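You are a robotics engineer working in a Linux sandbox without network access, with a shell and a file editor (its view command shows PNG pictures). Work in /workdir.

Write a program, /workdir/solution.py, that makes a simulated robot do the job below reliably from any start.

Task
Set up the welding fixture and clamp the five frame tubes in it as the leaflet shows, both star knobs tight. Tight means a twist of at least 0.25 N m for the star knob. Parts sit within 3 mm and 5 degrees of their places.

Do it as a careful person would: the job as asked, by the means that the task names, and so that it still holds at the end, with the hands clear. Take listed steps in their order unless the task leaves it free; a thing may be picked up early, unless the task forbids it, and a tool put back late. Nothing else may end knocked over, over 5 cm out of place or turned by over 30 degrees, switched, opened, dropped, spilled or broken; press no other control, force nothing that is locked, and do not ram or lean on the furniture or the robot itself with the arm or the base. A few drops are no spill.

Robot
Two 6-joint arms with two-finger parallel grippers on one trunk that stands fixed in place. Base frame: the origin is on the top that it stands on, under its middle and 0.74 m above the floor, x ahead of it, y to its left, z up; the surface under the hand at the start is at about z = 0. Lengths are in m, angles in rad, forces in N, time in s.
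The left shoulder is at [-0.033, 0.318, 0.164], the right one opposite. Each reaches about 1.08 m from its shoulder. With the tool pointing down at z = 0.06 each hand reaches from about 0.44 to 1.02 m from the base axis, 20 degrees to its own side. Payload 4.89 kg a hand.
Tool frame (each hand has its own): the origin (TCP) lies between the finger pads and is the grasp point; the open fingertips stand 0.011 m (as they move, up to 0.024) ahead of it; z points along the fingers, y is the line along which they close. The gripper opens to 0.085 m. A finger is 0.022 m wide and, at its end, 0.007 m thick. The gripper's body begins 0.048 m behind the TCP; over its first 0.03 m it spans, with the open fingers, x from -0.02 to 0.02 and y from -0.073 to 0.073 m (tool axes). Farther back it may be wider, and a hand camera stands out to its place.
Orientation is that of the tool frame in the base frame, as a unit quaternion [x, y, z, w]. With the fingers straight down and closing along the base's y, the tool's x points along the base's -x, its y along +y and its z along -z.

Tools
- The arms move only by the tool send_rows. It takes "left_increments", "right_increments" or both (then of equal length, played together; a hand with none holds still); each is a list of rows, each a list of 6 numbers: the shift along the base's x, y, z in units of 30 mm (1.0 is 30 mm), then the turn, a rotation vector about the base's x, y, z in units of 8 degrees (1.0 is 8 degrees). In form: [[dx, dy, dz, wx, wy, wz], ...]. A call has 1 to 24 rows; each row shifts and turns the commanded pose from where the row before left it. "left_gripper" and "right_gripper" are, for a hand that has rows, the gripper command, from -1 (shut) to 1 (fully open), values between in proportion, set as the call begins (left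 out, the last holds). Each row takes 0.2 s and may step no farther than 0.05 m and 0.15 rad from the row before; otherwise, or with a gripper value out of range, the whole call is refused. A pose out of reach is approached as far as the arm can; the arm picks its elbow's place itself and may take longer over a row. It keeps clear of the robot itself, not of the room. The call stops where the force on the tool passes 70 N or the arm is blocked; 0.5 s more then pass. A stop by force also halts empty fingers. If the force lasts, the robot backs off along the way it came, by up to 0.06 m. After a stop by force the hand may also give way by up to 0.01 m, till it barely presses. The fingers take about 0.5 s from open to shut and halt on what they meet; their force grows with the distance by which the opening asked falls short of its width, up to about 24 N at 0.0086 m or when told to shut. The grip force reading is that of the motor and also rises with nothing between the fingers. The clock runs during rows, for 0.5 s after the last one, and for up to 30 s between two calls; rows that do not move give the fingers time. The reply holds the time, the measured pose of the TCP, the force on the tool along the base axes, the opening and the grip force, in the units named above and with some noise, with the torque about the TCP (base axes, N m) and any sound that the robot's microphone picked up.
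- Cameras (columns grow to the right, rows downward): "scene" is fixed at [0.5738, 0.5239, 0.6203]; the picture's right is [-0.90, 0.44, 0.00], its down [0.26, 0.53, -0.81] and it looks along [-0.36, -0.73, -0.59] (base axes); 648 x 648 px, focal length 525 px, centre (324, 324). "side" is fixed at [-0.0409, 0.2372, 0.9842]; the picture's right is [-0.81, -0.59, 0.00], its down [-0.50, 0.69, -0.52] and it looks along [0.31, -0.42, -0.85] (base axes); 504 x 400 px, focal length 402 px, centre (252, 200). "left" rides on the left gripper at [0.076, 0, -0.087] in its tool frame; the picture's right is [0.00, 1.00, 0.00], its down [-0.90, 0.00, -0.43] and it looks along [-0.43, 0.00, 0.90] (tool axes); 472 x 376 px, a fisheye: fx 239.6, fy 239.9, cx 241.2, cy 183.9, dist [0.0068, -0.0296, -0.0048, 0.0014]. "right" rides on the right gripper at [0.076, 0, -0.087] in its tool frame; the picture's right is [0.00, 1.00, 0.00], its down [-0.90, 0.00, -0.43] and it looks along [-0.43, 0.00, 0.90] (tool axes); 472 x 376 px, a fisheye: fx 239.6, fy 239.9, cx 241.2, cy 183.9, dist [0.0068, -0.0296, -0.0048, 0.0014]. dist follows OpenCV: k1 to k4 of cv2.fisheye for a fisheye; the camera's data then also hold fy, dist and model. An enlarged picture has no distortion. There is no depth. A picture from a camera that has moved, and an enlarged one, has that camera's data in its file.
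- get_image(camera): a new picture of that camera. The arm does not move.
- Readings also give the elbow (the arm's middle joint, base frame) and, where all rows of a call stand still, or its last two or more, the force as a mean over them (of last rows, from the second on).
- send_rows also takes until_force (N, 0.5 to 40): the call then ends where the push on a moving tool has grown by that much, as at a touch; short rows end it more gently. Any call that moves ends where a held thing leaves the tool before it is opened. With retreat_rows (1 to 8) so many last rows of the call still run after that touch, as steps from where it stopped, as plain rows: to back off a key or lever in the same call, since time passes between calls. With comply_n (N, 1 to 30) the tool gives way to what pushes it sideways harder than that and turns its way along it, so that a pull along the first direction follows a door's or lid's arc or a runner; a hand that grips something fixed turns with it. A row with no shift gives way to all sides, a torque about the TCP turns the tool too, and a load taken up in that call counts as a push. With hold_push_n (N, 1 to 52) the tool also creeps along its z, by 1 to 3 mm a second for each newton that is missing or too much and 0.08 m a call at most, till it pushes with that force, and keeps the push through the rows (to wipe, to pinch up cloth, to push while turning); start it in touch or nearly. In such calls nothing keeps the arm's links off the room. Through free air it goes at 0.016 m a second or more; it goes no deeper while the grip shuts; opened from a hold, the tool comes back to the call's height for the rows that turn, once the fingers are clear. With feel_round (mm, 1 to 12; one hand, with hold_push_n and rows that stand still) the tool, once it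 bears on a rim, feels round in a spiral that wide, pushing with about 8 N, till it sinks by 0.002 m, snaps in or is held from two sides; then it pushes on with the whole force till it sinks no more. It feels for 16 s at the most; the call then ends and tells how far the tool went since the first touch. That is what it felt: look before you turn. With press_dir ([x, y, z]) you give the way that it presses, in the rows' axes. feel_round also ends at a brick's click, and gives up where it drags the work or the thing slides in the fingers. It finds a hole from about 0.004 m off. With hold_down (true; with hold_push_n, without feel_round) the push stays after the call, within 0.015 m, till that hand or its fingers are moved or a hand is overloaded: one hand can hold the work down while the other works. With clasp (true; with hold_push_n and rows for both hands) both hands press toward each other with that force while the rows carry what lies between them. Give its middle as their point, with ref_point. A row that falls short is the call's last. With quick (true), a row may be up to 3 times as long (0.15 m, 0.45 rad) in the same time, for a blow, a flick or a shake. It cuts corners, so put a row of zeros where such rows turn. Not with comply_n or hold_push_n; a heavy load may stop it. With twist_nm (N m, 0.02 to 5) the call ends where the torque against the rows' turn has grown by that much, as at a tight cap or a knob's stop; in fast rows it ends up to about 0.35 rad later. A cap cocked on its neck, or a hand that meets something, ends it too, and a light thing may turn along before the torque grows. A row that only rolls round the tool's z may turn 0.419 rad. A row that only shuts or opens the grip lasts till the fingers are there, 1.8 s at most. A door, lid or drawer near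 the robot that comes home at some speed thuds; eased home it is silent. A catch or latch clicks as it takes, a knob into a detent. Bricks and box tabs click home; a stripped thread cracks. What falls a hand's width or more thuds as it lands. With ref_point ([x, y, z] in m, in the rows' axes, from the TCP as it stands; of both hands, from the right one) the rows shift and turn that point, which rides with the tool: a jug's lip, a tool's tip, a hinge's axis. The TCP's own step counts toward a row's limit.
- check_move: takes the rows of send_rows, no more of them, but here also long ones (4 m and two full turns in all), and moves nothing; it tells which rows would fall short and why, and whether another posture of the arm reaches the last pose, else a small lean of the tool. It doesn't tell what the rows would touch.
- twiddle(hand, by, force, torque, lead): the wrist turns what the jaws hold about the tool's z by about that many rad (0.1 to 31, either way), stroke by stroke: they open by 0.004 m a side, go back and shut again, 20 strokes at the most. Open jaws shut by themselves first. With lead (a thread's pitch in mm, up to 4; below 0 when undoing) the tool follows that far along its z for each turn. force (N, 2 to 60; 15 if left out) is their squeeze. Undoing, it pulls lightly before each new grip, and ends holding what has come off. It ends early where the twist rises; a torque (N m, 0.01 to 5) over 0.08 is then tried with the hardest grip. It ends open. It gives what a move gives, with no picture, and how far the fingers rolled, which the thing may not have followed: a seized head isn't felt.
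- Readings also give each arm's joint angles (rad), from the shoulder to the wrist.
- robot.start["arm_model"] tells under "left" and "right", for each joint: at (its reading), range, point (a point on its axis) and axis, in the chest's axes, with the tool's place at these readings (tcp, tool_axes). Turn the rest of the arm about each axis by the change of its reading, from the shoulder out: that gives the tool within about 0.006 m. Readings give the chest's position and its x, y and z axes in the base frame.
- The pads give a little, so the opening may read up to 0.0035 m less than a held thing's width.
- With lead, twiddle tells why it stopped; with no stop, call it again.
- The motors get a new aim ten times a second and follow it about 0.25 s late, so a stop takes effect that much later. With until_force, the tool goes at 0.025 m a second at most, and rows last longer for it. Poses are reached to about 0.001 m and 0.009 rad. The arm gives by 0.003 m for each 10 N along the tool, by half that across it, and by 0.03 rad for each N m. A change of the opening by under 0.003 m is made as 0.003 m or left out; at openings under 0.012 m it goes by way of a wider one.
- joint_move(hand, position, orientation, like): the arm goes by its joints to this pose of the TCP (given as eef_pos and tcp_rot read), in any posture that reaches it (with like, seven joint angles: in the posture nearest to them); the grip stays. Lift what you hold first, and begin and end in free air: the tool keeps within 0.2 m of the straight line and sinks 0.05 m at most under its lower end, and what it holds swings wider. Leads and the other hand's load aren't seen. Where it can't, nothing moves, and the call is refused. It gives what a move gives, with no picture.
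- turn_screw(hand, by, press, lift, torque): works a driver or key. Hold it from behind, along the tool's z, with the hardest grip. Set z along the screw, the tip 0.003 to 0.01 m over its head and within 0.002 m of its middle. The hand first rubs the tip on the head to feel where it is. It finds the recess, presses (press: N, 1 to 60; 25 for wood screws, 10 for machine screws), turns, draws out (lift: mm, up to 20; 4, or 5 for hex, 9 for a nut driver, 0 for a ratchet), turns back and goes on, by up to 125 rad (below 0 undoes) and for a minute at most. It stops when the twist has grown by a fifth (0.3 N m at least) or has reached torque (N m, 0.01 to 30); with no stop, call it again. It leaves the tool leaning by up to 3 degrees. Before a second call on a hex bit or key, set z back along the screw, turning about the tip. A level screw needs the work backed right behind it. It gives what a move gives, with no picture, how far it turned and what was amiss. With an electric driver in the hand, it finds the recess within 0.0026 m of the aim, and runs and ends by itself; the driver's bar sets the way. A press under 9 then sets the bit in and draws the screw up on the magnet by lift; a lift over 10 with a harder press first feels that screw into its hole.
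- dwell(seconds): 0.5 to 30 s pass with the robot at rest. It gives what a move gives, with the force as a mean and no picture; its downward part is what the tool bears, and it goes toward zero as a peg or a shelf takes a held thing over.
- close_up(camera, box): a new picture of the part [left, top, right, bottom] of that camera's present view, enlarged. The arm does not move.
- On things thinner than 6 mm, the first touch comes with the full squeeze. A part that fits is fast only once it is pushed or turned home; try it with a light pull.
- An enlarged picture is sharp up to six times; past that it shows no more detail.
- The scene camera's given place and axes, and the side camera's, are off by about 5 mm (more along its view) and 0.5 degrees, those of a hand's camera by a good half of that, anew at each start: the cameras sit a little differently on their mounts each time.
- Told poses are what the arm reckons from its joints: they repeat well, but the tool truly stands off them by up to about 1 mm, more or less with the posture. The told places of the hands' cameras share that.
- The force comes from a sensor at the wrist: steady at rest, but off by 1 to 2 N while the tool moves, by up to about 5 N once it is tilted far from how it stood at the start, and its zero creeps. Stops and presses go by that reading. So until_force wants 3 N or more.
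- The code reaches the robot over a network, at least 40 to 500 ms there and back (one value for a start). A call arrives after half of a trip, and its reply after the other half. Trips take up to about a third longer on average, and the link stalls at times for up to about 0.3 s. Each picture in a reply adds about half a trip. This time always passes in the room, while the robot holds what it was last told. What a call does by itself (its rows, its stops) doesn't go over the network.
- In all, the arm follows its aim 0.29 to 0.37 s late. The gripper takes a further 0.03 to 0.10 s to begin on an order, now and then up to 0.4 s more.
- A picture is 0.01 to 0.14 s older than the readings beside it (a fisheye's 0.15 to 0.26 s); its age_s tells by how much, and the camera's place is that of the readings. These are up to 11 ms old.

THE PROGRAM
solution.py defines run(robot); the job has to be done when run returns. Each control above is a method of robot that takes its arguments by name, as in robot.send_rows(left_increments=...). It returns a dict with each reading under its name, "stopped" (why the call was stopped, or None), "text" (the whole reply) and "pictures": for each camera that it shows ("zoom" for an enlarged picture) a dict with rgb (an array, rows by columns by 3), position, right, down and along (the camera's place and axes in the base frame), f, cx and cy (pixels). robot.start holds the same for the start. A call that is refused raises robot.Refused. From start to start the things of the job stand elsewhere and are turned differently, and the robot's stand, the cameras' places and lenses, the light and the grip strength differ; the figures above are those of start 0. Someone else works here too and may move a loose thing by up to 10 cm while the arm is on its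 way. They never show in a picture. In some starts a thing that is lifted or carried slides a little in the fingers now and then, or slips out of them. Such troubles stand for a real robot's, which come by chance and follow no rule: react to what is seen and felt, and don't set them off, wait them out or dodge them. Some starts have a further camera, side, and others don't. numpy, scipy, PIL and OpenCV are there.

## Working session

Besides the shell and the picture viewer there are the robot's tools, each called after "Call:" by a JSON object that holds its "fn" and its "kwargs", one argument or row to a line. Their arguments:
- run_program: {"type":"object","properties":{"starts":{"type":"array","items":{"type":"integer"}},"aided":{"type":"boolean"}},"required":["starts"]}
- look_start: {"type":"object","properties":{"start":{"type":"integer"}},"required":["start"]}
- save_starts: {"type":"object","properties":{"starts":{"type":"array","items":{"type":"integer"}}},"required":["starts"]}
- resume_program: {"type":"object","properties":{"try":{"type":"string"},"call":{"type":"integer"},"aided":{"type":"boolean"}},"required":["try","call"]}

Start 0 reads:
clock: 0.0
left_eef_pos: [0.3846, -0.0538, 0.3441]
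left_tcp_rot: [0.0, 1.0, 0.0, 0.0]
left_force: [0.0, 0.0, 0.0]
left_torque: [0.0, 0.0, 0.0]
left_width: 0.0852
left_finger_force: 0.1
left_joint angles: [0.735, 0.157, 0.0, 1.407, 1.564, 1.571, 0.735]
left_elbow: [0.1052, 0.37, 0.584]
right_eef_pos: [0.3504, -0.8974, 0.3632]
right_tcp_rot: [0.0, 1.0, 0.0, 0.0]
right_force: [0.0, 0.0, 0.0]
right_torque: [0.0, 0.0, 0.0]
right_width: 0.0852
right_finger_force: 0.0
right_joint angles: [-1.267, 0.12, 0.0, 1.401, 1.52, 1.571, -1.267]
right_elbow: [0.082, -0.4672, 0.5859]
chest position: [-0.0, 0.0001, 0.164]
chest axes: [[1.0, 0.0004, 0.0], [-0.0004, 1.0, 0.0], [0.0, 0.0, 1.0]]
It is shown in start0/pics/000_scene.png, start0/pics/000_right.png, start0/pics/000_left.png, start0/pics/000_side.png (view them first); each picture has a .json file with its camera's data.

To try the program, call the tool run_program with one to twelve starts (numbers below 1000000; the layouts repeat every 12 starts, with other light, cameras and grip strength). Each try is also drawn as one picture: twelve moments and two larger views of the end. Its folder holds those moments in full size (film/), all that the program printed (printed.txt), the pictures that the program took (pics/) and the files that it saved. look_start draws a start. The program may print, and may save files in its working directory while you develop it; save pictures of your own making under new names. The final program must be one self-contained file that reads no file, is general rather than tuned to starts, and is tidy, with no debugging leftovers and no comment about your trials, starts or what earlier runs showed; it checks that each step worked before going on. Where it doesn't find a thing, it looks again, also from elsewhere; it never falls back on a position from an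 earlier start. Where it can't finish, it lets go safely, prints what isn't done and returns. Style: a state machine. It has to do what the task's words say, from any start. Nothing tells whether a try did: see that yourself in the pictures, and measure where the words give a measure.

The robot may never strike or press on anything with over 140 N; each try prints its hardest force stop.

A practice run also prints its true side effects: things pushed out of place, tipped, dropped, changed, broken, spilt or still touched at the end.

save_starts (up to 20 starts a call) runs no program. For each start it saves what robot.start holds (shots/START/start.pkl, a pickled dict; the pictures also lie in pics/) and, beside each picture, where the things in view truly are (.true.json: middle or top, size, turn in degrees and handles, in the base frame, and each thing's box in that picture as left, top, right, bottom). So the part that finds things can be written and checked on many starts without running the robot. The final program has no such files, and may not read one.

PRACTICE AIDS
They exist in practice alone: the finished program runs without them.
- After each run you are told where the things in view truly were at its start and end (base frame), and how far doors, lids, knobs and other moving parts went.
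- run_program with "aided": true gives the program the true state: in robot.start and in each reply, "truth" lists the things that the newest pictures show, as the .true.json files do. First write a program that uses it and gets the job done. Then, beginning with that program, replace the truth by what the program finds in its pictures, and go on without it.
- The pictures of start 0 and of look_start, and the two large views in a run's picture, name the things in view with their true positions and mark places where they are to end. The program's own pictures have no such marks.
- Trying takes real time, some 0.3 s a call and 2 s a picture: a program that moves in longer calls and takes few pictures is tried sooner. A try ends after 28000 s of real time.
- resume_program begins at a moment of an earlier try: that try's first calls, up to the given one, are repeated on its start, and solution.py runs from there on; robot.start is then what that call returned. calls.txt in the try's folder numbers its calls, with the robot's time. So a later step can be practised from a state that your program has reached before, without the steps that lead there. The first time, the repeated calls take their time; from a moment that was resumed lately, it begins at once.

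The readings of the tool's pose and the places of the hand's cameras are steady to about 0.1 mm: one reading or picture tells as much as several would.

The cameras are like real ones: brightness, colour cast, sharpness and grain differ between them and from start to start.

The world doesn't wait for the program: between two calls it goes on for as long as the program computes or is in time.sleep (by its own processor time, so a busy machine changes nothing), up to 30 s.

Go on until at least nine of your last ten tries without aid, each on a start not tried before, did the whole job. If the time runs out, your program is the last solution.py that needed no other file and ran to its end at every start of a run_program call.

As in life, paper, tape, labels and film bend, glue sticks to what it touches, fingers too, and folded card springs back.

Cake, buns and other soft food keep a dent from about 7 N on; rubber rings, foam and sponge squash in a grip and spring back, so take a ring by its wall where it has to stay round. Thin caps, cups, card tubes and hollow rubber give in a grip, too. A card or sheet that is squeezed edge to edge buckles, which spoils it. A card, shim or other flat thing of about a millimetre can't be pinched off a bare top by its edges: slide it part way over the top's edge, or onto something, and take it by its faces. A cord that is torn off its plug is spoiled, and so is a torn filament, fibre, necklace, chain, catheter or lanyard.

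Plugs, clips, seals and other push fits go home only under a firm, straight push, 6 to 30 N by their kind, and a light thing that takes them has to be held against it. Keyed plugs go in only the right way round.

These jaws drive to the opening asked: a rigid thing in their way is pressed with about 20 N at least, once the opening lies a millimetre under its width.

```bash
cd /workdir; ls -laR . | head -50; for f in start0/pics/*.json; do echo $f; cat $f; echo; done; nproc; free -g; python3 -V; pip list 2>/dev/null
```

```text
.:
total 16
drwxr-xr-x  4 agent agent 4096 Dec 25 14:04 .
drwxr-xr-x 22 root  root  4096 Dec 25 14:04 ..
drwxr-xr-x  2 agent agent 4096 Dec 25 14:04 pics
drwxr-xr-x  3 agent agent 4096 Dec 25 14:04 start0

./pics:
total 8
drwxr-xr-x 2 agent agent 4096 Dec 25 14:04 .
drwxr-xr-x 4 agent agent 4096 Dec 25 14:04 ..

./start0:
total 12
drwxr-xr-x 3 agent agent 4096 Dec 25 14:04 .
drwxr-xr-x 4 agent agent 4096 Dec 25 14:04 ..
drwxr-xr-x 2 agent agent 4096 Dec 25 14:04 pics

./start0/pics:
total 1564
drwxr-xr-x 2 agent agent   4096 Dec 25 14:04 .
drwxr-xr-x 3 agent agent   4096 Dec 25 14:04 ..
-rw-r--r-- 1 agent agent    275 Jan  1  1970 000_left.json
-rw-r--r-- 1 agent agent 281192 Jan  1  1970 000_left.png
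-rw-r--r-- 1 agent agent    269 Jan  1  1970 000_right.json
-rw-r--r-- 1 agent agent 285982 Jan  1  1970 000_right.png
-rw-r--r-- 1 agent agent    198 Jan  1  1970 000_scene.json
-rw-r--r-- 1 agent agent 688491 Jan  1  1970 000_scene.png
-rw-r--r-- 1 agent agent    200 Jan  1  1970 000_side.json
-rw-r--r-- 1 agent agent 312859 Jan  1  1970 000_side.png
start0/pics/000_left.json
{"position": [0.3073, -0.0541, 0.4294], "right": [0.0003, 1.0, -0.0002], "down": [0.9034, -0.0002, 0.4287], "along": [0.4287, -0.0004, -0.9034], "f": 239.6, "cx": 241.2, "cy": 183.9, "fy": 239.9, "dist": [0.0068, -0.0296, -0.0048, 0.0014], "model": "fisheye", "age_s": 0.251}
start0/pics/000_right.json
{"position": [0.2745, -0.8981, 0.4497], "right": [0.0005, 1.0, 0.0002], "down": [0.9034, -0.0005, 0.429], "along": [0.429, -0.0, -0.9034], "f": 239.6, "cx": 241.2, "cy": 183.9, "fy": 239.9, "dist": [0.0068, -0.0296, -0.0048, 0.0014], "model": "fisheye", "age_s": 0.193}
start0/pics/000_scene.json
{"position": [0.5738, 0.5239, 0.6203], "right": [-0.8961, 0.4438, 0.0], "down": [0.2607, 0.5264, -0.8093], "along": [-0.3592, -0.7252, -0.5874], "f": 524.7, "cx": 324.0, "cy": 324.0, "age_s": 0.075}
start0/pics/000_side.json
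{"position": [-0.0409, 0.2372, 0.9842], "right": [-0.8097, -0.5868, 0.0], "down": [-0.5012, 0.6916, -0.5201], "along": [0.3052, -0.4211, -0.8541], "f": 401.7, "cx": 252.0, "cy": 200.0, "age_s": 0.101}
2
               total        used        free      shared  buff/cache   available
Mem:               3           0           3           0           0           3
Swap:              0           0           0
Python 3.13.15
```

View /workdir/start0/pics/000_scene.png

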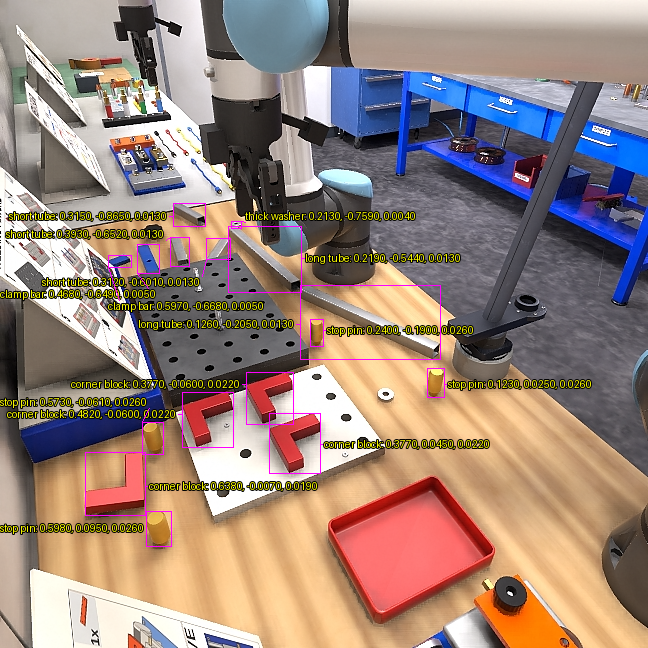

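View /workdir/start0/pics/000_right.png

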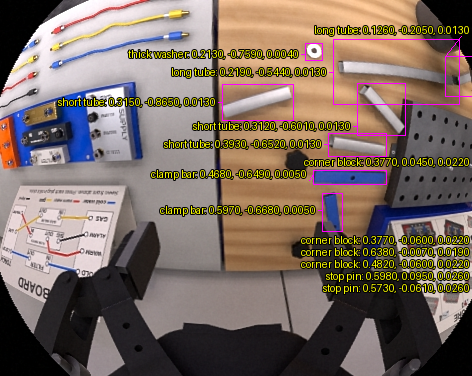

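View /workdir/start0/pics/000_left.png

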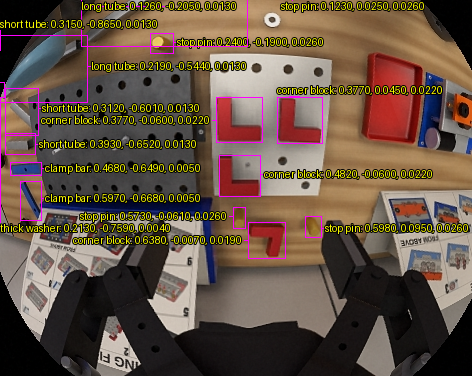

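View /workdir/start0/pics/000_side.png

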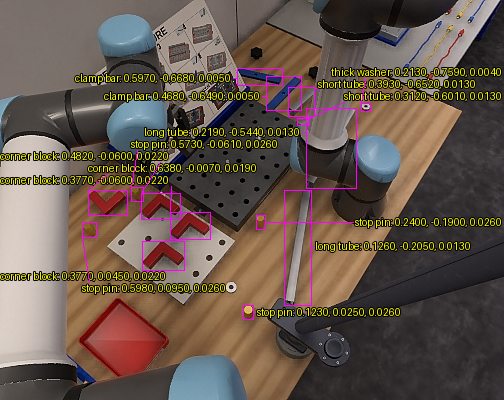

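Call:
{"fn": "save_starts", "kwargs": {
  "starts": [0,1,2,3,4,5,6,7,8,9,10,11]
}}

```text
shots/0: start.pkl, pics/000_scene.true.json, pics/000_right.true.json, pics/000_left.true.json, pics/000_side.true.json
shots/1: start.pkl, pics/000_scene.true.json, pics/000_right.true.json, pics/000_left.true.json, pics/000_side.true.json
shots/2: start.pkl, pics/000_scene.true.json, pics/000_right.true.json, pics/000_left.true.json, pics/000_side.true.json
shots/3: start.pkl, pics/000_scene.true.json, pics/000_right.true.json, pics/000_left.true.json, pics/000_side.true.json
shots/4: start.pkl, pics/000_scene.true.json, pics/000_right.true.json, pics/000_left.true.json, pics/000_side.true.json
shots/5: start.pkl, pics/000_scene.true.json, pics/000_right.true.json, pics/000_left.true.json, pics/000_side.true.json
shots/6: start.pkl, pics/000_scene.true.json, pics/000_right.true.json, pics/000_left.true.json, pics/000_side.true.json
shots/7: start.pkl, pics/000_scene.true.json, pics/000_right.true.json, pics/000_left.true.json, pics/000_side.true.json
shots/8: start.pkl, pics/000_scene.true.json, pics/000_right.true.json, pics/000_left.true.json, pics/000_side.true.json
shots/9: start.pkl, pics/000_scene.true.json, pics/000_right.true.json, pics/000_left.true.json, pics/000_side.true.json
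shots/10: start.pkl, pics/000_scene.true.json, pics/000_right.true.json, pics/000_left.true.json, pics/000_side.true.json
shots/11: start.pkl, pics/000_scene.true.json, pics/000_right.true.json, pics/000_left.true.json, pics/000_side.true.json
```

```bash
cd /workdir; ls -R . | head -80; python3 -c "
import numpy, scipy, cv2, PIL; print(numpy.__version__, scipy.__version__, cv2.__version__, PIL.__version__)"; python3 -c "import matplotlib"
```

```text
.:
pics
shots
start0

./pics:

./shots:
0
1
10
11
2
3
4
5
6
7
8
9

./shots/0:
pics
start.pkl

./shots/0/pics:
000_left.json
000_left.png
000_left.true.json
000_right.json
000_right.png
000_right.true.json
000_scene.json
000_scene.png
000_scene.true.json
000_side.json
000_side.png
000_side.true.json

./shots/1:
pics
start.pkl

./shots/1/pics:
000_left.json
000_left.png
000_left.true.json
000_right.json
000_right.png
000_right.true.json
000_scene.json
000_scene.png
000_scene.true.json
000_side.json
000_side.png
000_side.true.json

./shots/10:
pics
start.pkl

./shots/10/pics:
000_left.json
000_left.png
000_left.true.json
000_right.json
000_right.png
000_right.true.json
000_scene.json
000_scene.png
000_scene.true.json
000_side.json
000_side.png
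000_side.true.json

./shots/11:
pics
start.pkl

./shots/11/pics:
2.3.5 1.16.1 4.12.0 12.3.0Traceback (most recent call last):
  File "<string>", line 1, in <module>
    import matplotlib
ModuleNotFoundError: No module named 'matplotlib'
```

```bash
cd /workdir; python3 -c "
import pickle, numpy as np, json
d=pickle.load(open('shots/0/start.pkl','rb'))
for k,v in d.items():
    if k=='pictures':
        for c,p in v.items(): print(c,{a:(b.shape if a=='rgb' else b) for a,b in p.items()})
    else: print(k,':',v)
for c in ['scene','left','right','side']:
    print(c); 
    t=json.load(open(f'shots/0/pics/000_{c}.true.json'))
    if isinstance(t,list):
        for x in t: print('  ',x)
    else: print(t)
"
```

```text
stopped : None
text : clock: 0.0
left_eef_pos: [0.3846, -0.0538, 0.3441]
left_tcp_rot: [0.0, 1.0, 0.0, 0.0]
left_force: [0.0, 0.0, 0.0]
left_torque: [0.0, 0.0, 0.0]
left_width: 0.0852
left_finger_force: 0.1
left_joint angles: [0.735, 0.157, 0.0, 1.407, 1.564, 1.571, 0.735]
left_elbow: [0.1052, 0.37, 0.584]
right_eef_pos: [0.3504, -0.8974, 0.3632]
right_tcp_rot: [0.0, 1.0, 0.0, 0.0]
right_force: [0.0, 0.0, 0.0]
right_torque: [0.0, 0.0, 0.0]
right_width: 0.0852
right_finger_force: 0.0
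right_joint angles: [-1.267, 0.12, 0.0, 1.401, 1.52, 1.571, -1.267]
right_elbow: [0.082, -0.4672, 0.5859]
chest position: [-0.0, 0.0001, 0.164]
chest axes: [[1.0, 0.0004, 0.0], [-0.0004, 1.0, 0.0], [0.0, 0.0, 1.0]]
clock : 0.0
left_eef_pos : [0.3846, -0.0538, 0.3441]
left_tcp_rot : [0.0, 1.0, 0.0, 0.0]
left_force : [0.0, 0.0, 0.0]
left_torque : [0.0, 0.0, 0.0]
left_width : 0.0852
left_finger_force : 0.1
left_joint angles : [0.735, 0.157, 0.0, 1.407, 1.564, 1.571, 0.735]
left_elbow : [0.1052, 0.37, 0.584]
right_eef_pos : [0.3504, -0.8974, 0.3632]
right_tcp_rot : [0.0, 1.0, 0.0, 0.0]
right_force : [0.0, 0.0, 0.0]
right_torque : [0.0, 0.0, 0.0]
right_width : 0.0852
right_finger_force : 0.0
right_joint angles : [-1.267, 0.12, 0.0, 1.401, 1.52, 1.571, -1.267]
right_elbow : [0.082, -0.4672, 0.5859]
chest position : [-0.0, 0.0001, 0.164]
chest axes : [[1.0, 0.0004, 0.0], [-0.0004, 1.0, 0.0], [0.0, 0.0, 1.0]]
scene {'position': array([0.5738, 0.5239, 0.6203]), 'right': array([-0.8961,  0.4438,  0.    ]), 'down': array([ 0.2607,  0.5264, -0.8093]), 'along': array([-0.3592, -0.7252, -0.5874]), 'f': 524.7, 'cx': 324.0, 'cy': 324.0, 'age_s': 0.075, 'rgb': (648, 648, 3)}
right {'position': array([ 0.2745, -0.8981,  0.4497]), 'right': array([5.e-04, 1.e+00, 2.e-04]), 'down': array([ 9.034e-01, -5.000e-04,  4.290e-01]), 'along': array([ 0.429 , -0.    , -0.9034]), 'f': 239.6, 'cx': 241.2, 'cy': 183.9, 'fy': 239.9, 'dist': array([ 0.0068, -0.0296, -0.0048,  0.0014]), 'model': 'fisheye', 'age_s': 0.193, 'rgb': (376, 472, 3)}
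left {'position': array([ 0.3073, -0.0541,  0.4294]), 'right': array([ 3.e-04,  1.e+00, -2.e-04]), 'down': array([ 9.034e-01, -2.000e-04,  4.287e-01]), 'along': array([ 4.287e-01, -4.000e-04, -9.034e-01]), 'f': 239.6, 'cx': 241.2, 'cy': 183.9, 'fy': 239.9, 'dist': array([ 0.0068, -0.0296, -0.0048,  0.0014]), 'model': 'fisheye', 'age_s': 0.251, 'rgb': (376, 472, 3)}
side {'position': array([-0.0409,  0.2372,  0.9842]), 'right': array([-0.8097, -0.5868,  0.    ]), 'down': array([-0.5012,  0.6916, -0.5201]), 'along': array([ 0.3052, -0.4211, -0.8541]), 'f': 401.7, 'cx': 252.0, 'cy': 200.0, 'age_s': 0.101, 'rgb': (400, 504, 3)}
arm_model : {'left': {'at': [0.73513, 0.15778, 0.0, 1.40726, 1.56469, 1.57097, 0.73513], 'range': [[-2.96706, 2.96706], [-1.65806, 1.95477], [0.0, 0.0], [0.03491, 2.86234], [-1.15192, 4.76475], [-2.96706, 2.96706], [-3.05433, 3.05433]], 'point': [[0.06, 0.42, 0.0], [-0.0326, 0.3176, 0.0], [-0.0326, 0.3176, 0.0], [0.1048, 0.37, 0.4198], [0.3956, 0.1071, 0.422], [0.3104, 0.0129, 0.422], [0.3845, -0.0541, 0.322]], 'axis': [[0.0, 0.0, -1.0], [0.6707, 0.7417, 0.0], [0.0, 0.0, 0.0], [0.6707, 0.7417, 0.0], [-0.6707, -0.7417, 0.0], [0.7417, -0.6707, -0.0003], [0.0001, -0.0003, 1.0]], 'slides': [False, False, False, False, False, False, False], 'tcp': [0.3845, -0.0541, 0.18], 'tool_axes': [[-1.0, 0.0001, 0.0001], [0.0001, 1.0, 0.0003], [-0.0001, 0.0003, -1.0]]}, 'right': {'at': [-1.26746, 0.12043, 0.0, 1.4008, 1.52053, 1.57045, -1.26728], 'range': [[-2.96706, 2.96706], [-1.65806, 1.95477], [0.0, 0.0], [0.03491, 2.86234], [-1.15192, 4.76475], [-2.96706, 2.96706], [-3.05433, 3.05433]], 'point': [[0.06, -0.42, 0.0], [0.1917, -0.3788, 0.0], [0.1917, -0.3788, 0.0], [0.0819, -0.4666, 0.422], [0.1989, -0.8403, 0.4414], [0.3201, -0.8023, 0.4414], [0.35, -0.8977, 0.3413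]], 'axis': [[0.0, 0.0, 1.0], [0.9543, 0.2988, 0.0], [0.0, 0.0, 0.0], [0.9543, 0.2988, 0.0], [-0.9543, -0.2988, 0.0], [-0.2988, 0.9543, 0.0006], [0.0001, 0.0007, -1.0]], 'slides': [False, False, False, False, False, False, False], 'tcp': [0.35, -0.8976, 0.1993], 'tool_axes': [[-1.0, 0.0001, -0.0001], [0.0001, 1.0, 0.0007], [0.0001, 0.0007, -1.0]]}}
scene
{'time_s': 0.0, 'things': [{'name': 'corner block', 'centre': [0.377, 0.045, 0.022], 'size': [0.074, 0.074, 0.036], 'yaw': -90.0, 'tilt': 0, 'foot_top_z': [0.004, 0.04], 'box': [269, 413, 320, 473]}, {'name': 'corner block', 'centre': [0.377, -0.06, 0.022], 'size': [0.074, 0.074, 0.036], 'yaw': -90.0, 'tilt': 0, 'foot_top_z': [0.004, 0.04], 'box': [246, 372, 293, 424]}, {'name': 'corner block', 'centre': [0.638, -0.007, 0.019], 'size': [0.074, 0.074, 0.036], 'yaw': 79.0, 'tilt': 17, 'foot_top_z': [-0.013, 0.051], 'box': [85, 452, 145, 515]}, {'name': 'corner block', 'centre': [0.482, -0.06, 0.022], 'size': [0.074, 0.074, 0.036], 'yaw': -90.0, 'tilt': 0, 'foot_top_z': [0.004, 0.04], 'box': [182, 392, 233, 447]}, {'name': 'stop pin', 'centre': [0.123, 0.025, 0.026], 'size': [0.024, 0.024, 0.052], 'yaw': 50.0, 'tilt': 0, 'foot_top_z': [0.0, 0.052], 'box': [427, 368, 444, 397]}, {'name': 'stop pin', 'centre': [0.598, 0.095, 0.026], 'size': [0.024, 0.024, 0.052], 'yaw': 173.0, 'tilt': 0, 'foot_top_z': [0.0, 0.052], 'box': [146, 511, 171, 546]}, {'name': 'stop pin', 'centre': [0.573, -0.061, 0.026], 'size': [0.024, 0.024, 0.052], 'yaw': 86.0, 'tilt': 0, 'foot_top_z': [0.0, 0.052], 'box': [142, 422, 163, 454]}, {'name': 'stop pin', 'centre': [0.24, -0.19, 0.026], 'size': [0.024, 0.024, 0.052], 'yaw': 90.0, 'tilt': 0, 'foot_top_z': [0.0, 0.052], 'box': [310, 319, 323, 346]}, {'name': 'long tube', 'centre': [0.126, -0.205, 0.013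], 'size': [0.325, 0.025, 0.025], 'yaw': -66.0, 'tilt': 0, 'foot_top_z': [0.0, 0.025], 'box': [300, 285, 440, 359]}, {'name': 'long tube', 'centre': [0.219, -0.544, 0.013], 'size': [0.325, 0.025, 0.025], 'yaw': -83.0, 'tilt': 0, 'foot_top_z': [0.0, 0.025], 'box': [228, 226, 301, 292]}, {'name': 'short tube', 'centre': [0.312, -0.601, 0.013], 'size': [0.124, 0.025, 0.025], 'yaw': 55.0, 'tilt': 0, 'foot_top_z': [0.0, 0.025], 'box': [206, 238, 230, 259]}, {'name': 'short tube', 'centre': [0.315, -0.865, 0.013], 'size': [0.124, 0.025, 0.025], 'yaw': -72.0, 'tilt': 0, 'foot_top_z': [0.0, 0.025], 'box': [173, 203, 205, 226]}, {'name': 'short tube', 'centre': [0.393, -0.652, 0.013], 'size': [0.124, 0.025, 0.025], 'yaw': -95.0, 'tilt': 0, 'foot_top_z': [0.0, 0.025], 'box': [170, 237, 189, 266]}, {'name': 'clamp bar', 'centre': [0.468, -0.649, 0.005], 'size': [0.18, 0.028, 0.01], 'yaw': -90.0, 'tilt': 0, 'foot_top_z': [0.0, 0.01], 'box': [137, 244, 159, 273]}, {'name': 'thick washer', 'centre': [0.213, -0.759, 0.004], 'size': [0.028, 0.028, 0.008], 'yaw': 160.0, 'tilt': 0, 'foot_top_z': [0.0, 0.008], 'box': [231, 221, 241, 228]}, {'name': 'clamp bar', 'centre': [0.597, -0.668, 0.005], 'size': [0.18, 0.028, 0.01], 'yaw': -162.0, 'tilt': 0, 'foot_top_z': [0.0, 0.01], 'box': [108, 255, 131, 267]}]}
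left
{'time_s': 0.0, 'things': [{'name': 'corner block', 'centre': [0.377, 0.045, 0.022], 'size': [0.074, 0.074, 0.036], 'yaw': -90.0, 'tilt': 0, 'foot_top_z': [0.004, 0.04], 'box': [277, 97, 322, 143]}, {'name': 'corner block', 'centre': [0.377, -0.06, 0.022], 'size': [0.074, 0.074, 0.036], 'yaw': -90.0, 'tilt': 0, 'foot_top_z': [0.004, 0.04], 'box': [216, 97, 262, 142]}, {'name': 'corner block', 'centre': [0.638, -0.007, 0.019], 'size': [0.074, 0.074, 0.036], 'yaw': 79.0, 'tilt': 17, 'foot_top_z': [-0.013, 0.051], 'box': [248, 222, 285, 258]}, {'name': 'corner block', 'centre': [0.482, -0.06, 0.022], 'size': [0.074, 0.074, 0.036], 'yaw': -90.0, 'tilt': 0, 'foot_top_z': [0.004, 0.04], 'box': [219, 155, 260, 196]}, {'name': 'stop pin', 'centre': [0.123, 0.025, 0.026], 'size': [0.024, 0.024, 0.052], 'yaw': 50.0, 'tilt': 0, 'foot_top_z': [0.0, 0.052], 'box': [281, -30, 304, -9]}, {'name': 'stop pin', 'centre': [0.598, 0.095, 0.026], 'size': [0.024, 0.024, 0.052], 'yaw': 173.0, 'tilt': 0, 'foot_top_z': [0.0, 0.052], 'box': [305, 216, 321, 237]}, {'name': 'stop pin', 'centre': [0.573, -0.061, 0.026], 'size': [0.024, 0.024, 0.052], 'yaw': 86.0, 'tilt': 0, 'foot_top_z': [0.0, 0.052], 'box': [233, 207, 245, 228]}, {'name': 'stop pin', 'centre': [0.24, -0.19, 0.026], 'size': [0.024, 0.024, 0.052], 'yaw': 90.0, 'tilt': 0, 'foot_top_z': [0.0, 0.052], 'box': [150, 33, 173, 53]}, {'name': 'long tube', 'centre': [0.126, -0.205, 0.013], 'size': [0.325, 0.025, 0.025], 'yaw': -66.0, 'tilt': 0, 'foot_top_z': [0.0, 0.025], 'box': [81, -51, 247, 46]}, {'name': 'long tube', 'centre': [0.219, -0.544, 0.013], 'size': [0.325, 0.025, 0.025], 'yaw': -83.0, 'tilt': 0, 'foot_top_z': [0.0, 0.025], 'box': [-1, 35, 87, 102]}, {'name': 'short tube', 'centre': [0.312, -0.601, 0.013], 'size': [0.124, 0.025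, 0.025], 'yaw': 55.0, 'tilt': 0, 'foot_top_z': [0.0, 0.025], 'box': [5, 88, 38, 135]}, {'name': 'short tube', 'centre': [0.315, -0.865, 0.013], 'size': [0.124, 0.025, 0.025], 'yaw': -72.0, 'tilt': 0, 'foot_top_z': [0.0, 0.025], 'box': [-15, 113, -2, 139]}, {'name': 'short tube', 'centre': [0.393, -0.652, 0.013], 'size': [0.124, 0.025, 0.025], 'yaw': -95.0, 'tilt': 0, 'foot_top_z': [0.0, 0.025], 'box': [5, 133, 35, 154]}, {'name': 'clamp bar', 'centre': [0.468, -0.649, 0.005], 'size': [0.18, 0.028, 0.01], 'yaw': -90.0, 'tilt': 0, 'foot_top_z': [0.0, 0.01], 'box': [10, 162, 41, 175]}, {'name': 'thick washer', 'centre': [0.213, -0.759, 0.004], 'size': [0.028, 0.028, 0.008], 'yaw': 160.0, 'tilt': 0, 'foot_top_z': [0.0, 0.008], 'box': [-5, 82, 4, 97]}, {'name': 'clamp bar', 'centre': [0.597, -0.668, 0.005], 'size': [0.18, 0.028, 0.01], 'yaw': -162.0, 'tilt': 0, 'foot_top_z': [0.0, 0.01], 'box': [20, 181, 41, 220]}]}
right
{'time_s': 0.0, 'things': [{'name': 'corner block', 'centre': [0.377, 0.045, 0.022], 'size': [0.074, 0.074, 0.036], 'yaw': -90.0, 'tilt': 0, 'foot_top_z': [0.004, 0.04], 'box': [493, 147, 500, 170]}, {'name': 'corner block', 'centre': [0.377, -0.06, 0.022], 'size': [0.074, 0.074, 0.036], 'yaw': -90.0, 'tilt': 0, 'foot_top_z': [0.004, 0.04], 'box': [482, 143, 496, 170]}, {'name': 'corner block', 'centre': [0.638, -0.007, 0.019], 'size': [0.074, 0.074, 0.036], 'yaw': 79.0, 'tilt': 17, 'foot_top_z': [-0.013, 0.051], 'box': [478, 213, 483, 221]}, {'name': 'corner block', 'centre': [0.482, -0.06, 0.022], 'size': [0.074, 0.074, 0.036], 'yaw': -90.0, 'tilt': 0, 'foot_top_z': [0.004, 0.04], 'box': [476, 175, 489, 198]}, {'name': 'stop pin', 'centre': [0.123, 0.025, 0.026], 'size': [0.024, 0.024, 0.052], 'yaw': 50.0, 'tilt': 0, 'foot_top_z': [0.0, 0.052]}, {'name':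 'stop pin', 'centre': [0.598, 0.095, 0.026], 'size': [0.024, 0.024, 0.052], 'yaw': 173.0, 'tilt': 0, 'foot_top_z': [0.0, 0.052], 'box': [484, 206, 494, 219]}, {'name': 'stop pin', 'centre': [0.573, -0.061, 0.026], 'size': [0.024, 0.024, 0.052], 'yaw': 86.0, 'tilt': 0, 'foot_top_z': [0.0, 0.052], 'box': [475, 204, 482, 216]}, {'name': 'stop pin', 'centre': [0.24, -0.19, 0.026], 'size': [0.024, 0.024, 0.052], 'yaw': 90.0, 'tilt': 0, 'foot_top_z': [0.0, 0.052]}, {'name': 'long tube', 'centre': [0.126, -0.205, 0.013], 'size': [0.325, 0.025, 0.025], 'yaw': -66.0, 'tilt': 0, 'foot_top_z': [0.0, 0.025], 'box': [445, 56, 477, 96]}, {'name': 'long tube', 'centre': [0.219, -0.544, 0.013], 'size': [0.325, 0.025, 0.025], 'yaw': -83.0, 'tilt': 0, 'foot_top_z': [0.0, 0.025], 'box': [333, 39, 459, 104]}, {'name': 'short tube', 'centre': [0.312, -0.601, 0.013], 'size': [0.124, 0.025, 0.025], 'yaw': 55.0, 'tilt': 0, 'foot_top_z': [0.0, 0.025], 'box': [357, 83, 405, 135]}, {'name': 'short tube', 'centre': [0.315, -0.865, 0.013], 'size': [0.124, 0.025, 0.025], 'yaw': -72.0, 'tilt': 0, 'foot_top_z': [0.0, 0.025], 'box': [222, 84, 293, 120]}, {'name': 'short tube', 'centre': [0.393, -0.652, 0.013], 'size': [0.124, 0.025, 0.025], 'yaw': -95.0, 'tilt': 0, 'foot_top_z': [0.0, 0.025], 'box': [328, 133, 386, 156]}, {'name': 'clamp bar', 'centre': [0.468, -0.649, 0.005], 'size': [0.18, 0.028, 0.01], 'yaw': -90.0, 'tilt': 0, 'foot_top_z': [0.0, 0.01], 'box': [313, 170, 386, 184]}, {'name': 'thick washer', 'centre': [0.213, -0.759, 0.004], 'size': [0.028, 0.028, 0.008], 'yaw': 160.0, 'tilt': 0, 'foot_top_z': [0.0, 0.008], 'box': [305, 43, 322, 60]}, {'name': 'clamp bar', 'centre': [0.597, -0.668, 0.005], 'size': [0.18, 0.028, 0.01], 'yaw': -162.0, 'tilt': 0, 'foot_top_z': [0.0, 0.01], 'box': [322,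 193, 342, 231]}]}
side
{'time_s': 0.0, 'things': [{'name': 'corner block', 'centre': [0.377, 0.045, 0.022], 'size': [0.074, 0.074, 0.036], 'yaw': -90.0, 'tilt': 0, 'foot_top_z': [0.004, 0.04], 'box': [142, 241, 184, 270]}, {'name': 'corner block', 'centre': [0.377, -0.06, 0.022], 'size': [0.074, 0.074, 0.036], 'yaw': -90.0, 'tilt': 0, 'foot_top_z': [0.004, 0.04], 'box': [170, 212, 210, 239]}, {'name': 'corner block', 'centre': [0.638, -0.007, 0.019], 'size': [0.074, 0.074, 0.036], 'yaw': 79.0, 'tilt': 17, 'foot_top_z': [-0.013, 0.051], 'box': [88, 190, 127, 215]}, {'name': 'corner block', 'centre': [0.482, -0.06, 0.022], 'size': [0.074, 0.074, 0.036], 'yaw': -90.0, 'tilt': 0, 'foot_top_z': [0.004, 0.04], 'box': [141, 193, 180, 219]}, {'name': 'stop pin', 'centre': [0.123, 0.025, 0.026], 'size': [0.024, 0.024, 0.052], 'yaw': 50.0, 'tilt': 0, 'foot_top_z': [0.0, 0.052], 'box': [243, 305, 253, 319]}, {'name': 'stop pin', 'centre': [0.598, 0.095, 0.026], 'size': [0.024, 0.024, 0.052], 'yaw': 173.0, 'tilt': 0, 'foot_top_z': [0.0, 0.052], 'box': [82, 222, 96, 237]}, {'name': 'stop pin', 'centre': [0.573, -0.061, 0.026], 'size': [0.024, 0.024, 0.052], 'yaw': 86.0, 'tilt': 0, 'foot_top_z': [0.0, 0.052], 'box': [131, 187, 143, 201]}, {'name': 'stop pin', 'centre': [0.24, -0.19, 0.026], 'size': [0.024, 0.024, 0.052], 'yaw': 90.0, 'tilt': 0, 'foot_top_z': [0.0, 0.052], 'box': [256, 215, 265, 229]}, {'name': 'long tube', 'centre': [0.126, -0.205, 0.013], 'size': [0.325, 0.025, 0.025], 'yaw': -66.0, 'tilt': 0, 'foot_top_z': [0.0, 0.025], 'box': [284, 190, 311, 305]}, {'name': 'long tube', 'centre': [0.219, -0.544, 0.013], 'size': [0.325, 0.025, 0.025], 'yaw': -83.0, 'tilt': 0, 'foot_top_z': [0.0, 0.025], 'box': [306, 108, 356, 188]}, {'name': 'short tube', 'centre': [0.312, -0.601,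 0.013], 'size': [0.124, 0.025, 0.025], 'yaw': 55.0, 'tilt': 0, 'foot_top_z': [0.0, 0.025], 'box': [297, 118, 309, 125]}, {'name': 'short tube', 'centre': [0.315, -0.865, 0.013], 'size': [0.124, 0.025, 0.025], 'yaw': -72.0, 'tilt': 0, 'foot_top_z': [0.0, 0.025]}, {'name': 'short tube', 'centre': [0.393, -0.652, 0.013], 'size': [0.124, 0.025, 0.025], 'yaw': -95.0, 'tilt': 0, 'foot_top_z': [0.0, 0.025], 'box': [288, 87, 314, 116]}, {'name': 'clamp bar', 'centre': [0.468, -0.649, 0.005], 'size': [0.18, 0.028, 0.01], 'yaw': -90.0, 'tilt': 0, 'foot_top_z': [0.0, 0.01], 'box': [266, 76, 301, 110]}, {'name': 'thick washer', 'centre': [0.213, -0.759, 0.004], 'size': [0.028, 0.028, 0.008], 'yaw': 160.0, 'tilt': 0, 'foot_top_z': [0.0, 0.008], 'box': [361, 103, 370, 111]}, {'name': 'clamp bar', 'centre': [0.597, -0.668, 0.005], 'size': [0.18, 0.028, 0.01], 'yaw': -162.0, 'tilt': 0, 'foot_top_z': [0.0, 0.01], 'box': [237, 68, 282, 85]}]}
```

```bash
cd /workdir; mkdir -p v; python3 -c "
from PIL import Image
for c,n in [('scene',3),('side',3),('left',3),('right',3)]:
    ims=[Image.open(f'shots/{i}/pics/000_{c}.png') for i in range(12)]
    w,h=ims[0].size
    for k in range(2):
        M=Image.new('RGB',(w*3,h*2))
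        for j in range(6): M.paste(ims[k*6+j],((j%3)*w,(j//3)*h))
        M.save(f'v/m_{c}{k}.png')
"
```

```text
(no output)
```

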